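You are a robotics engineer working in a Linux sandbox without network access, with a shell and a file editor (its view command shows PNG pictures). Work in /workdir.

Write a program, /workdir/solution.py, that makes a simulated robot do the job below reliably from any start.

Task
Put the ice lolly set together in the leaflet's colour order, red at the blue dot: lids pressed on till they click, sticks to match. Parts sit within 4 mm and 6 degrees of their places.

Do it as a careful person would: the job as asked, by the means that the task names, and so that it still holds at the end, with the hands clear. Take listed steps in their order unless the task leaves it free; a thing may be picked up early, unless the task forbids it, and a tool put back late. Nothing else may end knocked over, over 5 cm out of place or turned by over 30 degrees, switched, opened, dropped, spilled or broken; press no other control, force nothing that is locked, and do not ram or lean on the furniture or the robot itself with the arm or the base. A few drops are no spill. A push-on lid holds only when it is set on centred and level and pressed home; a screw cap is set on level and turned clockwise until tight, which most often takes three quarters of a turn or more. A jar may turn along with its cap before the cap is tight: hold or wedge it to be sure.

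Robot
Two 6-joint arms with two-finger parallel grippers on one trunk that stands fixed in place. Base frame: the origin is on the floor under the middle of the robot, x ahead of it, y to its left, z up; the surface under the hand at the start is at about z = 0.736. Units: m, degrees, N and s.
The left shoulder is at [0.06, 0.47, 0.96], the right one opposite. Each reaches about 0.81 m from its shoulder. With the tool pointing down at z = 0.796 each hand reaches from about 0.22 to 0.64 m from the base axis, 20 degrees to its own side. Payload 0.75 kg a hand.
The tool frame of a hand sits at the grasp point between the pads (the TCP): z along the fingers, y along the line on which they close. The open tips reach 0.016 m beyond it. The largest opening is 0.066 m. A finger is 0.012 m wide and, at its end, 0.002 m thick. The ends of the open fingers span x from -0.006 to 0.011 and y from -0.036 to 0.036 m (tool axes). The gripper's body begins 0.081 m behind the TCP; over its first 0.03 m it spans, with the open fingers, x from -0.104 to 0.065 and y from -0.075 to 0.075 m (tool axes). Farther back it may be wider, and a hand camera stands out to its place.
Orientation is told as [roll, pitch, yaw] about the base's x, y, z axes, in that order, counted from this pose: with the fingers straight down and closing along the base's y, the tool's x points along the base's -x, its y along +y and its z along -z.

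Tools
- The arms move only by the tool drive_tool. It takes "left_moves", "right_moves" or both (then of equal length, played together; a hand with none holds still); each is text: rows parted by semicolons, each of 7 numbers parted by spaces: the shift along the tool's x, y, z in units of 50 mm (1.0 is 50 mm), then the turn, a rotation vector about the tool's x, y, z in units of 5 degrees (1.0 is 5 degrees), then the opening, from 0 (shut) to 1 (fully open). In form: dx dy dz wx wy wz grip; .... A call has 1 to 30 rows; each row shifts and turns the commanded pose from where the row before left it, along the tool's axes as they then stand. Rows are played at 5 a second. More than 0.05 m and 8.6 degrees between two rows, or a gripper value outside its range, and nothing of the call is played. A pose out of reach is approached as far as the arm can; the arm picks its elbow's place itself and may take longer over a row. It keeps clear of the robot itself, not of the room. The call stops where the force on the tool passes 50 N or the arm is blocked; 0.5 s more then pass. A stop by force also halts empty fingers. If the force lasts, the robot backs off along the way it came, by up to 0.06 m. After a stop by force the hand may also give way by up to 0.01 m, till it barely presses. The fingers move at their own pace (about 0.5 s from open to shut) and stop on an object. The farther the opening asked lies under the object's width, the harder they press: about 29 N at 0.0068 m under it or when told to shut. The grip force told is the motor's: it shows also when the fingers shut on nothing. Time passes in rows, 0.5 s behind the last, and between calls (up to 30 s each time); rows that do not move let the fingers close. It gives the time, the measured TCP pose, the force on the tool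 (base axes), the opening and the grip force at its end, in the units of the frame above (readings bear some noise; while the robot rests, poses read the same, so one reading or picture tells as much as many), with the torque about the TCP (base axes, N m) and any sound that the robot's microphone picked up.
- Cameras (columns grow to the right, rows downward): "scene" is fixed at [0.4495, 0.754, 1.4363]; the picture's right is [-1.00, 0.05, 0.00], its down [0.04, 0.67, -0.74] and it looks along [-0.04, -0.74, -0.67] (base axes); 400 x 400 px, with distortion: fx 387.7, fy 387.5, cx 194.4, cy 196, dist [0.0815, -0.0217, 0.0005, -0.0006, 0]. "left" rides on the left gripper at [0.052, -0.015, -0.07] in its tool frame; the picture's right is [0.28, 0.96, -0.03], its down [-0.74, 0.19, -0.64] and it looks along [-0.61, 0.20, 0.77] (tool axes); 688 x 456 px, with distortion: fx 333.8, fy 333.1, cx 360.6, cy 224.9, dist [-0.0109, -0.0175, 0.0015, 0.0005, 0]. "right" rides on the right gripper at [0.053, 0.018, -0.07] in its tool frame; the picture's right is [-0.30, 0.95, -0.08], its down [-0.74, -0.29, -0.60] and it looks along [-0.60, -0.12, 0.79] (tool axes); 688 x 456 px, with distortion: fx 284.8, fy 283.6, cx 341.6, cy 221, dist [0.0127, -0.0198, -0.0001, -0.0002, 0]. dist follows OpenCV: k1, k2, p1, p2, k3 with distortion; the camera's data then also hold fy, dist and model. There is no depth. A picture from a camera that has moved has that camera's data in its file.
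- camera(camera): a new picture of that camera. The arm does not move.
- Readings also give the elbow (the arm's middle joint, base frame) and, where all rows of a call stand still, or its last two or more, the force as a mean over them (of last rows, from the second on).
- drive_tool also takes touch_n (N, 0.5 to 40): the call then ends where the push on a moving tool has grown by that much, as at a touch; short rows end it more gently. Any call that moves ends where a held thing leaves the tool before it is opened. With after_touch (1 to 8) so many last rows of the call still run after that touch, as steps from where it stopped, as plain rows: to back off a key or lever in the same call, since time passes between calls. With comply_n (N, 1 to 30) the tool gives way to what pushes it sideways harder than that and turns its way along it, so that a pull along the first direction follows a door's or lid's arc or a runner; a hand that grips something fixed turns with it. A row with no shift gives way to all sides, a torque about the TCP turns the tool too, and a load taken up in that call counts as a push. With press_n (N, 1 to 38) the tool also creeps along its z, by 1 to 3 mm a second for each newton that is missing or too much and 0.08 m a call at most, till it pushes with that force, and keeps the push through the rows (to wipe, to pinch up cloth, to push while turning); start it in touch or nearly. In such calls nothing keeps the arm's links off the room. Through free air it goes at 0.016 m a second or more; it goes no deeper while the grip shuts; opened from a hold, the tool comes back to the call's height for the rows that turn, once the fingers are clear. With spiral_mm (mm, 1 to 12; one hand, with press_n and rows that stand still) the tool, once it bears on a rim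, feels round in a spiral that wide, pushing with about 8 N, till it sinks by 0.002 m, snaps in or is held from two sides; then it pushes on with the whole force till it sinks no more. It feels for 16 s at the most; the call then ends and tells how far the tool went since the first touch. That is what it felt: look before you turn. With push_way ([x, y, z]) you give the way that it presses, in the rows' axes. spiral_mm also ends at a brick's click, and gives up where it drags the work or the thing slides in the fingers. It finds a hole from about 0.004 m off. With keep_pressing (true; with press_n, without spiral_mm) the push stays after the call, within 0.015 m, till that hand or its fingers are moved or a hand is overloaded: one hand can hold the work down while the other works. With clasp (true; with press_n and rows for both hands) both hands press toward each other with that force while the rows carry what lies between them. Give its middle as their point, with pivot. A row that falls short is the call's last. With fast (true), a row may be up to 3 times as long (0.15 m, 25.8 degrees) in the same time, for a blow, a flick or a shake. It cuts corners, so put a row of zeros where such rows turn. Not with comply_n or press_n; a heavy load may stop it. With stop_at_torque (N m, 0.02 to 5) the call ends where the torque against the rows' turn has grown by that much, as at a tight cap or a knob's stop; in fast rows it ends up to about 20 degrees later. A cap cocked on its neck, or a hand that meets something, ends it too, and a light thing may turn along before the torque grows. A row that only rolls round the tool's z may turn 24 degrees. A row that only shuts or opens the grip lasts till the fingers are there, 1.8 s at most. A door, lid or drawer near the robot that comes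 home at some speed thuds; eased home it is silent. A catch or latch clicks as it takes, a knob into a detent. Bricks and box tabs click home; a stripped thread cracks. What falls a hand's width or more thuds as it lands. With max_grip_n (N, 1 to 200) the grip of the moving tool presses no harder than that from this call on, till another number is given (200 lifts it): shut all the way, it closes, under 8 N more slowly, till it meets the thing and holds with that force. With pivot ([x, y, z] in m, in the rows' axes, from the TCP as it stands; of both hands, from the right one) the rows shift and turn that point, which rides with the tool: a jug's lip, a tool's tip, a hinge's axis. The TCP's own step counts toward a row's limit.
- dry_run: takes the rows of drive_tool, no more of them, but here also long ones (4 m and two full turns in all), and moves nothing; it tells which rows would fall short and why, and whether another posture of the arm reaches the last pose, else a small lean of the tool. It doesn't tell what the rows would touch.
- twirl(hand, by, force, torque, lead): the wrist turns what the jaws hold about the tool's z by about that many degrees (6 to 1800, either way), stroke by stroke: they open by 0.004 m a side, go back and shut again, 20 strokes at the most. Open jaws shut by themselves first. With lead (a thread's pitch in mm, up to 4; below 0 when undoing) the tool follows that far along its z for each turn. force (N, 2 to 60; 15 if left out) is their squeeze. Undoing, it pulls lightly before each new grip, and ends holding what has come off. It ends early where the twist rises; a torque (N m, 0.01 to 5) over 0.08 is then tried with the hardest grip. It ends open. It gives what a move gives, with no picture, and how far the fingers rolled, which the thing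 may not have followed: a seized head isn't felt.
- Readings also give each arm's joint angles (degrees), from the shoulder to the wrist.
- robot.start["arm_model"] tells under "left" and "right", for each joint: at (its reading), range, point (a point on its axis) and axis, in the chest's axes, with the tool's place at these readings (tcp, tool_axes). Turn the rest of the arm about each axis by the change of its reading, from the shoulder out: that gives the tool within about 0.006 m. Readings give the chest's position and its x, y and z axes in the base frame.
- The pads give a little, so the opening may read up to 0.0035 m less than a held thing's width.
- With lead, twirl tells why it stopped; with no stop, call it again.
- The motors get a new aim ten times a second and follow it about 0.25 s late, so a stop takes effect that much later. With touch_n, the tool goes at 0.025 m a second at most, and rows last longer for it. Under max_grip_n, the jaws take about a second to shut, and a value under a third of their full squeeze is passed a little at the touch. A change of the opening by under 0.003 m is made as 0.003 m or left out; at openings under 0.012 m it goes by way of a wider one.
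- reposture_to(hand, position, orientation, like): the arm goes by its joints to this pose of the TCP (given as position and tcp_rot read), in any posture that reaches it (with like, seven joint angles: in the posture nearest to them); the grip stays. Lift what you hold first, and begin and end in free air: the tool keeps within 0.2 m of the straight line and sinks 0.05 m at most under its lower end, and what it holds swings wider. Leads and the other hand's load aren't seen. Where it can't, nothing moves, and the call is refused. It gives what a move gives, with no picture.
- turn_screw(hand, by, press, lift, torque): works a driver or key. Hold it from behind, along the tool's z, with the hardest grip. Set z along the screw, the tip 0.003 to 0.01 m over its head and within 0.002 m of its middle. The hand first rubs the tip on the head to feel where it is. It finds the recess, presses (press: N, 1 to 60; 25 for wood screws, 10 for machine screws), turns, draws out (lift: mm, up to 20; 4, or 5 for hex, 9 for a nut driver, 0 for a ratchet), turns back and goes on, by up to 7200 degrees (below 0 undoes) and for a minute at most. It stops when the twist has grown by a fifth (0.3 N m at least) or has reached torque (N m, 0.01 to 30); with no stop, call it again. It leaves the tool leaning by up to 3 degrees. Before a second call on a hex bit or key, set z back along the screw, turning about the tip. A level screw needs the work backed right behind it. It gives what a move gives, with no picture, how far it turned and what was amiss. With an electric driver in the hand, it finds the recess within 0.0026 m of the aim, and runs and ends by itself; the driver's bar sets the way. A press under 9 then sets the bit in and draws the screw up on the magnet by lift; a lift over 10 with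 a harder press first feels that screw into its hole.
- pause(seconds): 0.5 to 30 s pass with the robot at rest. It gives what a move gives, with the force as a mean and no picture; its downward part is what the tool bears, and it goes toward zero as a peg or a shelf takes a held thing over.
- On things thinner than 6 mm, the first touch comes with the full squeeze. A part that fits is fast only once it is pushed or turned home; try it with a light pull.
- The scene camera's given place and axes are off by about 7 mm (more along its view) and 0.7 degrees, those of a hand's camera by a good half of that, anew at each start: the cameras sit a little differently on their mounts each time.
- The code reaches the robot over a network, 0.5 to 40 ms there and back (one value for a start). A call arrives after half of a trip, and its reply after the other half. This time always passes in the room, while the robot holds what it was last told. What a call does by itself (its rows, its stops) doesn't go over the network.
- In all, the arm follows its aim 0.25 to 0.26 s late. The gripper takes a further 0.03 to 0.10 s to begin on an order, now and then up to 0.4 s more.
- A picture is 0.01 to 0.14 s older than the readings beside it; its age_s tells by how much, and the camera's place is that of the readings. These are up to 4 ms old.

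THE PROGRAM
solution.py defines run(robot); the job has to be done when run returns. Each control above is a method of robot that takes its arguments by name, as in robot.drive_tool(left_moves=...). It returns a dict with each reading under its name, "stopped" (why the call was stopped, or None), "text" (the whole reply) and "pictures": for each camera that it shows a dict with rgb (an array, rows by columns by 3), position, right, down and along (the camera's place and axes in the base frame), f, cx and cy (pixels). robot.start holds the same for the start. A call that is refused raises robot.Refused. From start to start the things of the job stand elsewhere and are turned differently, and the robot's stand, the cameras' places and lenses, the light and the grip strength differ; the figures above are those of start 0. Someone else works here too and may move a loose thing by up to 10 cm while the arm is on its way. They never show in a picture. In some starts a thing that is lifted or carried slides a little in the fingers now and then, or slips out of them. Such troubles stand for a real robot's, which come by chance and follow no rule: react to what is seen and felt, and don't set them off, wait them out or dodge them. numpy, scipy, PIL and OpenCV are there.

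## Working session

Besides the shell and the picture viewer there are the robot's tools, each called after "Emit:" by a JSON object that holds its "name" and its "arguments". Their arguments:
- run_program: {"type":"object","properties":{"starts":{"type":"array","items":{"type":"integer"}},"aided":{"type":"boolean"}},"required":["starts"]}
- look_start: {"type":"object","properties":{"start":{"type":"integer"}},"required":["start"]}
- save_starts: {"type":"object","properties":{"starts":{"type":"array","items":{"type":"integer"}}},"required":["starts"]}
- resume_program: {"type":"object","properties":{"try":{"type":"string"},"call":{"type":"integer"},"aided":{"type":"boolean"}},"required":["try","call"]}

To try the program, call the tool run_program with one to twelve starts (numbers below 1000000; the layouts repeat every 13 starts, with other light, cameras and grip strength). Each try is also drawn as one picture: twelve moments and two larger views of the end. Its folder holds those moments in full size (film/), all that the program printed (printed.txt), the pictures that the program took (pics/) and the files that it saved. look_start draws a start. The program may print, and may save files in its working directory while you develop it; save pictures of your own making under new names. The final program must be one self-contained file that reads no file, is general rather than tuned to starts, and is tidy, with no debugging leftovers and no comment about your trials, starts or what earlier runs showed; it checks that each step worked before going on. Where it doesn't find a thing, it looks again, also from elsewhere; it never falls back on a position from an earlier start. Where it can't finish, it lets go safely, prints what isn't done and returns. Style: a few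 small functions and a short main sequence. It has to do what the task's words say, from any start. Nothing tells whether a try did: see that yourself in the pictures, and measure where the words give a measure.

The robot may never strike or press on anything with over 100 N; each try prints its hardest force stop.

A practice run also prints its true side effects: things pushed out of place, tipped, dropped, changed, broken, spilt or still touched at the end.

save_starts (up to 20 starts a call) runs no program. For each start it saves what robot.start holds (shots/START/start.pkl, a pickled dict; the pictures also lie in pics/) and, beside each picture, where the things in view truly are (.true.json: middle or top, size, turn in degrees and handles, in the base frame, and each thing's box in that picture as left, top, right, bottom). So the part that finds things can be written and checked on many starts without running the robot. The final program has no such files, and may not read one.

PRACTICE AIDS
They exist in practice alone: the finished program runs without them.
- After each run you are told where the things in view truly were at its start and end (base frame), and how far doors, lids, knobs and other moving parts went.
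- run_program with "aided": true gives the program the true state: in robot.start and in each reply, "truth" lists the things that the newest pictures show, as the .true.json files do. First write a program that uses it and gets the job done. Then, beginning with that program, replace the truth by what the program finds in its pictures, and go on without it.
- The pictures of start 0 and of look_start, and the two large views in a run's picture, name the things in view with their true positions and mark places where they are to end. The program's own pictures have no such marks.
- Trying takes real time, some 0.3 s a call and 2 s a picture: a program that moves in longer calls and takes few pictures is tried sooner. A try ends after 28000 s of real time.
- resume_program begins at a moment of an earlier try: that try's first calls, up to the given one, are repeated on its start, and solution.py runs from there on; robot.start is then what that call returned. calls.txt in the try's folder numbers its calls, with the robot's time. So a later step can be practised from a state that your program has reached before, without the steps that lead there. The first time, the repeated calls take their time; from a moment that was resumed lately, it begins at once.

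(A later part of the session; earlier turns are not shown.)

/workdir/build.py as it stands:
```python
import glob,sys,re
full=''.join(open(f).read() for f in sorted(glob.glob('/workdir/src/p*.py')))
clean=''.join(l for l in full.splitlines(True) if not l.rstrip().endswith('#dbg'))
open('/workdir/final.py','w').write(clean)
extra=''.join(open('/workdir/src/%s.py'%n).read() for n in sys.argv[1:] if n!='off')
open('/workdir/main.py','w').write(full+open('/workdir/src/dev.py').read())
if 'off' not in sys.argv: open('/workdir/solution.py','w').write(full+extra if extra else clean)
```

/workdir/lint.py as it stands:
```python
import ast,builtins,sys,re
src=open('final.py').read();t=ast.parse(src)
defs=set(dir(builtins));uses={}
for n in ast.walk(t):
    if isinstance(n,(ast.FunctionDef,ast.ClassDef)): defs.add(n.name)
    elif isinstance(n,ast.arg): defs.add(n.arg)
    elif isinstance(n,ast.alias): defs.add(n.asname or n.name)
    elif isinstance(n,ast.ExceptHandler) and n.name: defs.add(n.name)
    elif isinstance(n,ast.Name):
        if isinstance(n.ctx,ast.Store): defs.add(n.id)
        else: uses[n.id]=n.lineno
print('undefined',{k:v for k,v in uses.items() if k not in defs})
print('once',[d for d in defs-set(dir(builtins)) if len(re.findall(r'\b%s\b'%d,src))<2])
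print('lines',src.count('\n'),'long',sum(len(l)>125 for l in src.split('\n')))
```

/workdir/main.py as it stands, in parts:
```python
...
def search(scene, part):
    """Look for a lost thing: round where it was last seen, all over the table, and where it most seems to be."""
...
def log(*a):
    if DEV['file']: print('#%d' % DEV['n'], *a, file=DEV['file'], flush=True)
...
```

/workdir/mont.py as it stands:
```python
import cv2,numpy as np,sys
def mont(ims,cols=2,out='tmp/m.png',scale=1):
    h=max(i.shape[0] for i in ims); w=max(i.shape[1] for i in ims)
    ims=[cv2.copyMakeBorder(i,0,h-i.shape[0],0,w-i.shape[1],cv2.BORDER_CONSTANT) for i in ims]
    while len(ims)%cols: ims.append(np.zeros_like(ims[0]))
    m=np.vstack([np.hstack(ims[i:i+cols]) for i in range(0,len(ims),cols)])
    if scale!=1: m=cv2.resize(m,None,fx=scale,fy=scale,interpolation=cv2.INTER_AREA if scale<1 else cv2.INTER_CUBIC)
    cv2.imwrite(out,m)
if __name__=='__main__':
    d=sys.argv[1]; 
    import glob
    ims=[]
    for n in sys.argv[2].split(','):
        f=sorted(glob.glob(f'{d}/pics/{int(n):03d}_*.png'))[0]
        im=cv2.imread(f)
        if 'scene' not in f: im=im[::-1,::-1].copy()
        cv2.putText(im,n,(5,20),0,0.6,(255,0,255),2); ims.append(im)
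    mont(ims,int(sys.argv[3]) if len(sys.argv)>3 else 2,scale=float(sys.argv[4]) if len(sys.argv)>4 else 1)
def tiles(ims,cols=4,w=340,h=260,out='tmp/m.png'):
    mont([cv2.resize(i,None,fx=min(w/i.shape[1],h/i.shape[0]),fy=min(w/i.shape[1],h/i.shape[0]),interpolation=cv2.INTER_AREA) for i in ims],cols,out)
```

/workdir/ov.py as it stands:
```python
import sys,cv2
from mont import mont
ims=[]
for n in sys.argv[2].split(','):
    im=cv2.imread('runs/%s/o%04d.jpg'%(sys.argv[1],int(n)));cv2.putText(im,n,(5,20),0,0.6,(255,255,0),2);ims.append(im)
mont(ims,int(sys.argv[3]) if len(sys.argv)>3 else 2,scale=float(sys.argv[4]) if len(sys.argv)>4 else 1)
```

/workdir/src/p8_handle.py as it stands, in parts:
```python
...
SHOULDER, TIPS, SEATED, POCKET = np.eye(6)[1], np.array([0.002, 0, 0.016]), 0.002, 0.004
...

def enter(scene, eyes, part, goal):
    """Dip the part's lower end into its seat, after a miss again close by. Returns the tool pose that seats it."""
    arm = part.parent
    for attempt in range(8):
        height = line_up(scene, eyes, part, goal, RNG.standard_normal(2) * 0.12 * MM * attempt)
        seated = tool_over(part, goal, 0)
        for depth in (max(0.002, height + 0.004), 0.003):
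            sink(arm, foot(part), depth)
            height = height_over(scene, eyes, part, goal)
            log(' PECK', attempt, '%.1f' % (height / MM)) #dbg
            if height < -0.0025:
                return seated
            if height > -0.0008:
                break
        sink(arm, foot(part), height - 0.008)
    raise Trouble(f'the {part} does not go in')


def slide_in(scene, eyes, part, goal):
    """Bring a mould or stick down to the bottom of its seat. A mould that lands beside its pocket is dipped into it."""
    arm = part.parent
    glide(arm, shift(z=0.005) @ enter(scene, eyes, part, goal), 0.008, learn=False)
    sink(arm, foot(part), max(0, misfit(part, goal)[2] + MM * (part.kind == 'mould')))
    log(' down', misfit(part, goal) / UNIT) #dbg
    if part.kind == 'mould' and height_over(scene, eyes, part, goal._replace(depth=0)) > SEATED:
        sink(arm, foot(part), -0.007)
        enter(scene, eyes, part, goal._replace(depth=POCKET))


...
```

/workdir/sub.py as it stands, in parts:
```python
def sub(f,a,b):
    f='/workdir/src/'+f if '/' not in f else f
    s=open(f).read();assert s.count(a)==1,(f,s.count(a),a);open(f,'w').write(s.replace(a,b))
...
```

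```bash
cd /workdir; grep -H "TURNED\|LAX\|SEARCH\|TROUBLE\|CAPPED" runs/053_*/log.txt | cut -c1-170; grep -n "MOVE" runs/053_start222/log.txt | head -7; awk '/MOVE white/{f=1} /MOVE .* lid/{f=0} f' runs/053_start222/log.txt | grep "MOVE\|PECK\| pre \|down\|TROUBLE\|nudged\|JUDGE\|observer\|in hand" | cut -c1-120 | head -120
```

```text
runs/053_start222/log.txt:#352 TROUBLE the white mould does not go in
runs/053_start266/log.txt:#61 SEARCH yellow lid 0.12
runs/053_start266/log.txt:#69 SEARCH yellow lid 0.22
runs/053_start266/log.txt:#89 SEARCH yellow lid inf
runs/053_start266/log.txt:#124 SEARCH yellow lid 0.1
runs/053_start304/log.txt:#407 TROUBLE the green lid is not where it was
runs/053_start304/log.txt:#415 SEARCH green lid 0.12
18:#61 MOVE white mould rs+28 0
63:#102 MOVE white mould ls+28 0
455:#411 MOVE white mould ls+4 0
583:#509 MOVE white mould ls+4 0
701:#604 MOVE blue lid rs+20 0
753:#651 MOVE green lid rs-4 0
816:#708 MOVE yellow lid rs-4 0
#61 MOVE white mould rs+28 0
#75  in hand [-0.50 -0.22  0.26  0.07 -0.03  0.57]
#78  observer at 0.27, cos 0.64
#91  pre [ 0.79 -0.43 -0.12 -0.23  0.70 -0.00]
#94  PECK 0 -5.8
#96  down [ 1.12 -1.50  2.07 -0.22  0.11 -0.17]
#102  JUDGE white mould [ 0.22 -0.69 -0.38 -0.19  0.05 -0.46] True
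#102 MOVE white mould ls+28 0
#117  in hand [ 0.26  0.18  0.66  0.20 -0.02 -1.01]
#120  observer at 0.21, cos 0.33
#138  pre [-0.39  0.02  0.88 -0.01  0.01  0.09]
#141  PECK 0 -0.6
#152  pre [ 1.65  0.52  0.19 -0.38 -0.54  0.01]
#155  PECK 1 -0.8
#167  pre [ 1.03 -0.02 -0.35 -0.36 -0.19  0.48]
#170  PECK 2 -3.2
#172  down [-0.13 -0.10  1.59  0.09  0.21  0.08]
#187   nudged white stand
#187  pre [-0.24 -0.06  1.07 -0.12  0.32 -0.16]
#190  PECK 0 0.1
#193   nudged white mould
#198   nudged white stand
#216  pre [-0.49  0.23  2.81 -0.78 -0.61 -1.05]
#219  PECK 1 -0.8
#222  PECK 1 -1.2
#230   nudged white stand
#234  pre [ 1.40 -1.11  0.09 -0.69 -1.37 -0.03]
#237   nudged white stand
#237  PECK 2 -0.8
#240  PECK 2 -0.9
#253  pre [-0.65 -0.13  2.16  0.05 -0.55 -0.18]
#256  PECK 3 -0.8
#259  PECK 3 -0.8
#262   nudged white stand
#273  pre [ 0.93 -2.29 -0.50  0.36 -0.76  0.83]
#276   nudged white stand
#276  PECK 4 -1.6
#279  PECK 4 -1.7
#294  pre [-1.57  0.81  2.16  0.43 -0.15 -0.26]
#297  PECK 5 -0.3
#312   nudged white stand
#317   nudged white stand
#323  pre [ 2.83 -0.19  0.01 -0.56 -1.34 -0.17]
#326   nudged white stand
#326  PECK 6 -0.4
#345   nudged white stand
#348  pre [-2.20  0.59  1.71 -0.03  0.48 -0.72]
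#351  PECK 7 -0.3
#352 TROUBLE the white mould does not go in
#364  observer at 0.22, cos 0.32
#377  pre [ 0.03  0.19  1.40 -0.31 -0.02 -0.18]
#380  PECK 0 0.5
#400  pre [ 0.69 -0.35 -0.91 -0.16 -0.59 -0.21]
#403  PECK 1 -3.0
#405  down [ 0.51 -0.57  0.76  0.10 -0.30  0.04]
#411  JUDGE white mould [-0.16  1.90 -0.17  1.80  0.51  0.45] True
#411 MOVE white mould ls+4 0
#422  in hand [ 0.15  0.61  1.28  0.59 -0.02 -0.14]
#425  observer at 0.27, cos 0.09
#435  pre [-1.29  0.78  2.64 -0.63  0.42 -0.32]
#438  PECK 0 -2.3
#441  PECK 0 -2.1
#465  pre [ 0.89  0.01 -0.49 -0.48 -0.02 -0.57]
#468  PECK 1 -0.7
#480  pre [ 0.95 -0.24 -0.07 -0.22 -0.13 -0.39]
#483  PECK 2 -1.1
#486  PECK 2 -1.2
#498  pre [-1.56  0.82  2.82 -0.14  0.96 -0.26]
#501  PECK 3 -4.6
#503  down [ 1.90 -2.03  1.20 -0.17 -0.21 -0.11]
#509  JUDGE white mould [0.87 0.01 0.09 0.24 0.14 0.85] True
#509 MOVE white mould ls+4 0
#521  in hand [-1.22  0.40  0.35 -0.40 -0.52  0.01]
#524  observer at 0.27, cos 0.53
#548  pre [-0.23 -0.24 -1.12  0.78 -0.24  0.34]
#551  PECK 0 -1.5
#554  PECK 0 -2.1
#574  pre [ 0.59 -0.21  1.61  0.28 -0.05  0.03]
#577  PECK 1 -0.0
#590  pre [-3.42  0.50 -0.34  0.50  0.94  0.18]
#593  PECK 2 -1.6
#596  PECK 2 -6.9
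#598  down [ 1.52 -0.22  0.17 -0.05 -0.09  0.06]
#600   nudged white stand
#604  JUDGE white mould [ 0.60 -0.44  0.01 -0.53 -0.26 -0.01] True
```

```bash
cd /workdir && awk -F'[# ]' '$2>=164 && $2<=262' runs/053_start222/log.txt | cut -c1-150 | head -130; python3 ov.py 053_start222 173,174,189,190,221,222 3 0.66
```

```text
#164    trim [-2.18  3.16 -8.68] 1.56
#165    trim [-1.06  0.46 -5.32] 0.87
#166    trim [-1.58  1.64 -3.82] 1.30
#167    trim [ 1.05 -0.93  0.35] 1.31
#167  pre [ 1.03 -0.02 -0.35 -0.36 -0.19  0.48]
#170   pic 169 l stand:0.99/1/77 stand:0.99/0/75 mould:0.70/0/168 mould:0.75/3/149
#170   pic 170 r stand:0.85/1/310 stand:0.83/2/328 mould:0.84/1/183 mould:0.82/7/182
#170  misfit [ 1.31  0.45 -3.20 -0.33 -0.24  0.28] True
#170  PECK 2 -3.2
#172  down [-0.13 -0.10  1.59  0.09  0.21  0.08]
#174   pic 173 l stand:0.96/0/61 stand:0.96/0/58 mould:0.72/1/146 mould:0.76/3/131
#174   pic 174 r stand:0.87/3/260 stand:0.84/5/275 mould:0.85/1/116 mould:0.82/32/115
#174  misfit [-0.70  0.54  2.21  0.19  0.43  0.19] True
#177   pic 176 l stand:0.94/14/67 stand:0.92/4/68 mould:0.74/0/149 mould:0.78/3/129
#177   pic 177 r stand:0.86/1/257 stand:0.83/7/264 mould:0.84/3/111 mould:0.81/37/110
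#177  misfit [-1.26  1.08  1.43  0.43  0.53  0.41] True
#177    settle [-0.33  1.62  5.58] [ 0.04 -0.26 -0.77 -0.00  1.56  1.03]
#178    settle [-0.34  1.71 -1.74] [ 0.16 -0.15  0.57 -0.00 -0.00  0.00]
#181   pic 180 l stand:0.97/0/75 stand:0.98/0/75 mould:0.70/0/160 mould:0.58/1/149
#181   pic 181 r stand:0.76/9/265 stand:0.86/0/271 mould:0.83/3/122 mould:0.86/0/119
#181  misfit [-2.98  1.01  9.83 -0.15  0.57  0.13] True
#181    trim [-1.79  2.61 -9.83] 0.28
#182    trim [-0.71  0.99 -6.60] 0.97
#183    trim [-0.34  1.62 -3.67] 0.61
#184    trim [-0.95  0.77 -1.43] 0.80
#185    trim [-0.73  0.40 -1.32] 0.51
#187   nudged white stand
#187   pic 186 l stand:0.94/0/65 stand:0.95/0/64 mould:0.71/0/150 mould:0.71/0/135
#187   pic 187 r stand:0.84/45/273 stand:0.84/2/279 mould:0.93/2/118 mould:0.93/9/121
#187  misfit [-0.24 -0.06  1.07 -0.12  0.32 -0.16] True
#187    trim [-0.23  0.10 -1.07] 0.22
#187  pre [-0.24 -0.06  1.07 -0.12  0.32 -0.16]
#190   pic 189 l stand:0.88/4/61 stand:0.91/5/66 mould:0.74/0/149 mould:0.76/1/134
#190   pic 190 r stand:0.86/2/259 stand:0.84/5/264 mould:0.88/5/120 mould:0.88/17/114
#190  misfit [-0.46  0.34  0.06  0.03  0.39 -0.10] True
#190  PECK 0 0.1
#193   nudged white mould
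#193   pic 192 l stand:0.84/7/69 stand:0.95/6/62 mould:0.70/0/152 mould:0.80/1/135
#193   pic 193 r stand:0.85/16/260 stand:0.84/3/269 mould:0.34/7/126 mould:0.79/17/118
#193  misfit [-4.00  3.55  1.68  1.63  0.89 -1.74] True
#193    settle [-1.02  5.22  5.34] [-0.61  0.20 -1.75  1.93  3.57 -2.26]
#194    settle [ 0.06 -2.14  3.44] [-0.19  0.28 -1.19  0.00  0.94 -0.00]
#195    settle [-0.87 -1.60 -1.55] [-0.21  0.35 -0.35  0.00 -0.00 -0.00]
#198   nudged white stand
#198   pic 197 l stand:0.92/8/72 stand:0.96/2/73 mould:0.80/1/143 mould:0.79/0/144
#198   pic 198 r stand:0.45/36/275 stand:0.87/4/263 mould:0.87/12/122 mould:0.86/10/122
#198  misfit [-2.11 -0.00  8.05 -0.60 -0.69 -0.58] True
#198    trim [-1.61  1.61 -8.05] 0.77
#199    trim [-1.14  1.71 -5.95] 0.19
#200    trim [-1.06  1.40 -5.17] 0.25
#201    trim [-0.59  1.10 -3.83] 0.03
#202    trim [-0.40  0.70 -3.04] 0.22
#203    trim [-0.40  0.70 -3.04] 0.22
#204    trim [-0.40  0.70 -3.04] 0.22
#205    trim [-0.40  0.70 -3.04] 0.22
#206    trim [-0.40  0.70 -3.04] 0.22
#207    trim [-0.41  0.59 -3.05] 0.31
#208    trim [-0.41  0.59 -3.05] 0.31
#209    trim [-0.41  0.59 -3.05] 0.31
#210    trim [-0.41  0.59 -3.05] 0.31
#211    trim [-0.41  0.59 -3.05] 0.31
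#212    trim [-0.41  0.59 -3.05] 0.31
#213    trim [-0.41  0.59 -3.05] 0.31
#214    trim [-0.35  0.47 -2.97] 0.42
#216   pic 215 l stand:0.98/0/71 stand:0.97/0/72 mould:0.77/0/132 mould:0.76/0/132
#216   pic 216 r stand:0.87/2/265 stand:0.85/2/277 mould:0.86/3/115 mould:0.86/3/115
#216  misfit [-0.49  0.23  2.81 -0.78 -0.61 -1.05] True
#216    trim [-0.16  0.85 -2.81] 0.29
#216  pre [-0.49  0.23  2.81 -0.78 -0.61 -1.05]
#219   pic 218 l stand:0.94/3/70 stand:0.96/0/67 mould:0.78/0/128 mould:0.79/0/130
#219   pic 219 r stand:0.88/7/253 stand:0.85/4/272 mould:0.82/1/110 mould:0.81/1/110
#219  misfit [-0.53  0.44 -0.83 -0.92 -0.74 -1.17] True
#219  PECK 1 -0.8
#222   pic 221 l stand:0.96/1/69 stand:0.95/2/70 mould:0.76/0/129 mould:0.79/0/129
#222   pic 222 r stand:0.89/0/252 stand:0.88/3/252 mould:0.85/1/109 mould:0.83/13/107
#222  misfit [-0.87  0.62 -1.18 -0.87 -0.65 -1.08] True
#222  PECK 1 -1.2
#225   pic 224 l stand:0.96/3/70 stand:0.96/1/66 mould:0.77/0/130 mould:0.79/0/131
#225   pic 225 r stand:0.88/1/255 stand:0.85/6/272 mould:0.82/0/111 mould:0.81/0/111
#225  misfit [-0.44  0.48 -0.77 -0.97 -0.87 -0.91] True
#225    settle [-0.04  0.66  7.77] [ 0.13 -2.01  2.70  0.00 -1.63 -1.43]
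#226    settle [ 2.58 -0.84  4.11] [ 0.13 -0.08 -0.56  0.00  0.00  0.00]
#227    settle [1.48 0.54 0.28] [ 0.01 -0.00  0.02  0.00 -0.00  0.00]
#230   nudged white stand
#230   pic 229 l stand:0.95/1/70 stand:0.98/0/75 mould:0.79/0/138 mould:0.77/0/138
#230   pic 230 r stand:0.67/0/289 stand:0.84/0/281 mould:0.81/2/120 mould:0.81/5/121
#230  misfit [-2.19  0.73  6.73  0.07 -0.29 -0.03] True
#230    trim [-1.63  1.94 -6.74] 0.55
#231    trim [-0.08  0.16 -0.73] 0.07
#233   pic 232 l stand:0.97/2/72 stand:0.95/0/71 mould:0.79/1/133 mould:0.67/0/131
#233   pic 233 r stand:0.88/10/262 stand:0.88/15/269 mould:0.86/2/112 mould:0.84/8/110
#233  misfit [-0.75 -0.09  1.10 -0.44 -0.77 -0.12] True
#233    trim [-0.96  0.43 -1.10] 0.79
#234    trim [ 0.16 -1.66 -0.09] 1.70
#234  pre [ 1.40 -1.11  0.09 -0.69 -1.37 -0.03]
#237   nudged white stand
#237   pic 236 l stand:0.92/1/68 stand:0.97/0/67 mould:0.80/1/128 mould:0.80/0/127
#237   pic 237 r stand:0.71/20/270 stand:0.87/3/273 mould:0.87/3/109 mould:0.87/9/110
#237  misfit [-0.27  0.24 -0.82 -0.85 -1.35 -0.49] True
#237  PECK 2 -0.8
#240   pic 239 l stand:0.97/0/68 stand:0.97/0/66 mould:0.80/1/128 mould:0.82/0/128
#240   pic 240 r stand:0.85/1/281 stand:0.86/4/281 mould:0.86/3/107 mould:0.85/14/108
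#240  misfit [-0.33  0.26 -0.93 -0.82 -1.32 -0.52] True
#240  PECK 2 -0.9
#243   pic 242 l stand:0.98/7/68 stand:0.97/3/69 mould:0.79/1/130 mould:0.78/0/133
#243   pic 243 r stand:0.87/2/272 stand:0.87/2/273 mould:0.87/4/104 mould:0.84/14/105
#243  misfit [-0.12 -0.37 -0.01 -1.02 -1.52 -0.36] True
#243    settle [-0.30 -0.21  7.02] [ 0.04 -2.46  3.93  0.00 -3.07 -1.50]
#244    settle [-0.79  0.05  1.81] [-0.31 -0.24  0.20  0.00  0.00 -0.00]
#247   pic 246 l stand:0.98/2/74 stand:0.98/0/74 mould:0.76/0/138 mould:0.76/0/138
#247   pic 247 r stand:0.85/5/298 stand:0.83/1/319 mould:0.88/1/117 mould:0.88/3/116
#247  misfit [-1.15  0.35  6.29  0.45 -0.06 -0.10] True
#247    trim [-0.72  1.48 -6.29] 0.46
#248    trim [-0.61  1.65 -3.93] 0.49
#249    trim [-0.85  1.41 -3.90] 0.33
#250    trim [-0.76  1.41 -3.72] 0.34
#251    trim [ 0.01  0.12 -1.88] 0.54
#253   pic 252 l stand:0.95/3/71 stand:0.93/0/72 mould:0.81/2/133 mould:0.65/0/134
#253   pic 253 r stand:0.85/12/287 stand:0.84/7/296 mould:0.84/3/108 mould:0.82/27/110
#253  misfit [-0.65 -0.13  2.16  0.05 -0.55 -0.18] True
#253    trim [-0.58  0.80 -2.15] 0.28
#253  pre [-0.65 -0.13  2.16  0.05 -0.55 -0.18]
#256   pic 255 l stand:0.97/1/68 stand:0.95/0/69 mould:0.82/1/130 mould:0.73/0/131
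#256   pic 256 r stand:0.85/2/285 stand:0.86/7/287 mould:0.88/1/106 mould:0.87/0/104
#256  misfit [-0.48 -0.22 -0.85 -0.09 -0.71 -0.27] True
#256  PECK 3 -0.8
#259   pic 258 l stand:0.96/0/68 stand:0.96/0/68 mould:0.81/0/130 mould:0.72/0/130
#259   pic 259 r stand:0.84/0/297 stand:0.83/1/300 mould:0.87/0/105 mould:0.87/57/105
#259  misfit [-0.50 -0.22 -0.83 -0.08 -0.71 -0.28] True
#259  PECK 3 -0.8
```

View /workdir/tmp/m.png

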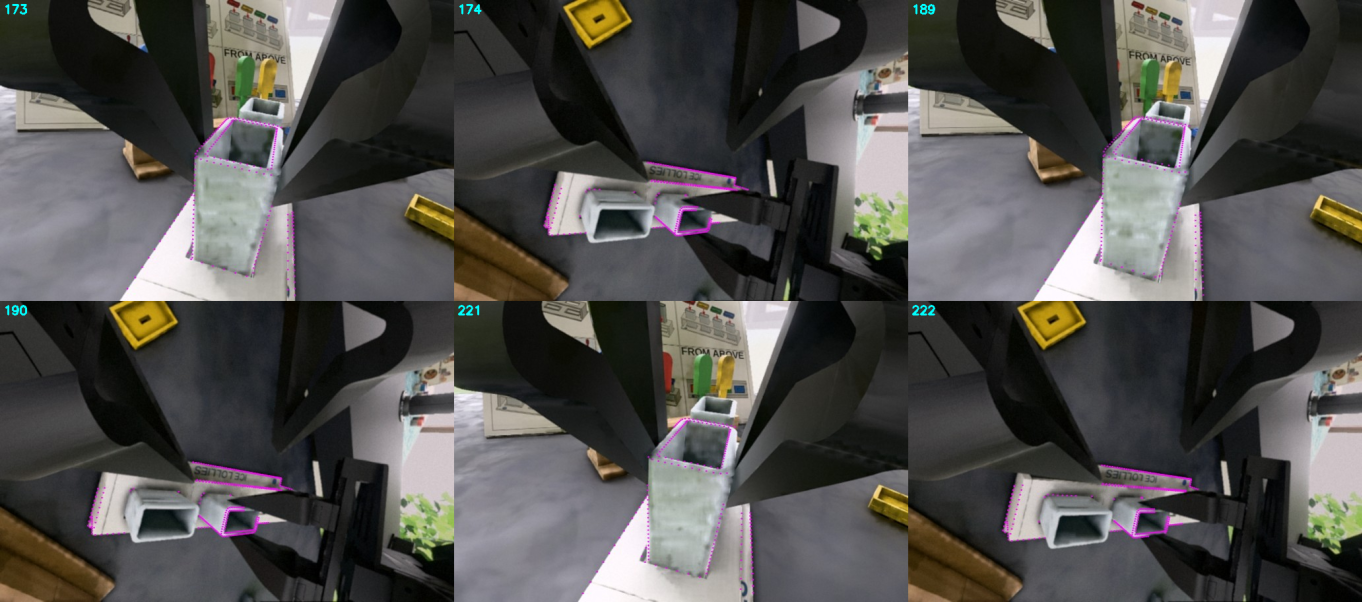

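```bash
cd /workdir && cat > st3.py <<'EOF'
import glob,re,collections
W=collections.Counter();K=collections.defaultdict(collections.Counter)
for f in sorted(glob.glob('runs/0[2-5]*/log.txt')):
    kind=None;pocket=False;last=None;seq=[]
    for l in open(f):
        m=re.search(r'MOVE \w+ (\w+)',l)
        if m: kind=m[1]
        if 'PECK' in l:
            p=l.split();last=int(p[2]);seq.append(p[3])
            if float(p[3])<-2.5 and not pocket: K[kind][last]+=1
        if ' down ' in l: pocket=True;last=None;seq=[]
        if 'does not go in' in l and not pocket: K[kind]['fail']+=1
        if 'CHECKPOINT' in l:
            if pocket and last is not None: print(f,l.split()[0],last,seq)
            pocket=False
for k in K: print(k,sorted(K[k].items(),key=str))
EOF
python3 st3.py
```

```text
runs/020_start162/log.txt #151 1 ['-2.1', '-2.1', '-2.3', '-2.8']
runs/020_start165/log.txt #170 0 ['-3.9']
runs/021_start166/log.txt #125 0 ['-2.7']
runs/021_start166/log.txt #347 1 ['-1.2', '-1.3', '-1.6', '-3.7']
runs/021_start177/log.txt #213 0 ['-2.1', '-4.6']
runs/022_start185/log.txt #248 0 ['-2.7']
runs/022_start201/log.txt #252 0 ['-2.5']
runs/022_start201/log.txt #381 0 ['-3.1']
runs/022_start212/log.txt #157 0 ['-1.0', '-3.3']
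runs/022_start212/log.txt #273 0 ['-2.8']
runs/023_start226/log.txt #295 1 ['-1.3', '-1.9', '-3.2']
runs/023_start239/log.txt #272 0 ['-4.0']
runs/031_start249/log.txt #301 1 ['-1.5', '-1.5', '-1.6', '-3.5']
runs/031_start250/log.txt #262 1 ['-1.7', '-2.0', '-1.5', '-3.6']
runs/031_start256/log.txt #282 0 ['-3.0']
runs/038_start258/log.txt #321 0 ['-3.2']
runs/038_start267/log.txt #260 0 ['-3.6']
runs/043_start300/log.txt #281 0 ['-1.6', '-2.6']
runs/043_start307/log.txt #330 0 ['-4.3']
runs/048_start319/log.txt #147 0 ['-3.8']
runs/053_start222/log.txt #362 7 ['0.1', '-0.8', '-1.2', '-0.8', '-0.9', '-0.8', '-0.8', '-1.6', '-1.7', '-0.3', '-0.4', '-0.3']
runs/053_start266/log.txt #299 0 ['-3.8']
mould [(0, 306), (1, 47), (2, 15), (3, 6), (4, 1)]
lid [('fail', 2), (0, 267), (1, 67), (2, 20), (3, 8), (4, 6), (5, 1), (6, 3), (7, 3)]
stick [('fail', 2), (0, 299), (1, 59), (2, 16), (3, 6), (4, 3), (5, 2), (7, 1)]
None [(0, 1)]
```

```bash
cd /workdir && cat > e1.py <<'EOF'
from sub import *
sub('p8_handle.py','def enter(scene, eyes, part, goal):','def enter(scene, eyes, part, goal, attempts=8):')
sub('p8_handle.py','''    for attempt in range(8):
        height = line_up''','''    for attempt in range(attempts):
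        height = line_up''')
sub('p8_handle.py','goal._replace(depth=POCKET))','goal._replace(depth=POCKET), attempts=3)')
EOF
python3 e1.py && python3 build.py && python3 lint.py; awk 'length>120' solution.py; grep -n "dbg\|DEV\|FITS\|log(\|open(" solution.py; cp solution.py tmp/final_054.py; diff tmp/final_051.py solution.py
```

```text
undefined {}
once ['__str__', 'run']
lines 1767 long 0
178c178
< HUES = {'red': (0, 18, 0.45), 'yellow': (50, 13, 0.38), 'green': (122, 35, 0.34), 'blue': (215, 25, 0.5),
---
> HUES = {'red': (3, 19, 0.45), 'yellow': (45, 18, 0.38), 'green': (122, 35, 0.34), 'blue': (215, 25, 0.5),
976c976,977
<     for shape, pose in [scene.leaflet] + [other.body() for other in scene.placed() if other.colour == part.colour]:
---
>     alike = [other.body() for other in scene.placed() if other.colour in (part.colour, 'wood')]
>     for shape, pose in [scene.leaflet] + alike:
1021a1023,1026
>     holder = scene.holder
>     if part is not holder and part.parent is scene and holder.parent:
>         if (abs(carry(inv(holder.pose()), part.centre())) < holder.shape.high)[:2].all():
>             return False
1053c1058
< def find(scene, part, views):
---
> def find(scene, part, views, picky=True):
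1056c1061
<     best = 0.74 if part.colour in COLOURS and part.tries < 5 else 0
---
>     best = 0.74 if picky and part.colour in COLOURS and part.tries < 5 else 0
1274a1280
> TURNED_OVER = {'mould': shift(z=85 * MM) @ UPSIDE_DOWN, 'lid': shift(z=23 * MM) @ UPSIDE_DOWN}
1340a1347,1356
> def tell_way_up(scene, part):
>     """Follow a held part that looks much the same either way up, and keep the way that a close look shows better."""
>     views, offset = [scene.snap(part.parent)], part.offset
>     share, state = scene.track(views, part), scene.belief.state()
>     part.attach(part.parent, np.eye(4), part.local() @ TURNED_OVER[part.kind], HELD_PLAY)
>     if not scene.track(views, part) > max(share, SEEN) + (0.15 if part.last_seen is None else 0.05):
>         part.offset = offset
>         scene.belief.restore(state)
> 
> 
1353c1369,1372
<     scene.look([arm], part)
---
>     if part.kind in TURNED_OVER and not part.lid():
>         tell_way_up(scene, part)
>     else:
>         scene.look([arm], part)
1405c1424
< def enter(scene, eyes, part, goal):
---
> def enter(scene, eyes, part, goal, attempts=8):
1408c1427
<     for attempt in range(8):
---
>     for attempt in range(attempts):
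1429c1448
<         enter(scene, eyes, part, goal._replace(depth=POCKET))
---
>         enter(scene, eyes, part, goal._replace(depth=POCKET), attempts=3)
1586,1587c1605,1608
<     part.tries += 5
<     raise Trouble(f'the {part} was not found')
---
>     if not views or not find(scene, part, views, picky=False):
>         part.tries += 5
>         raise Trouble(f'the {part} was not found')
>     judge(part)
```

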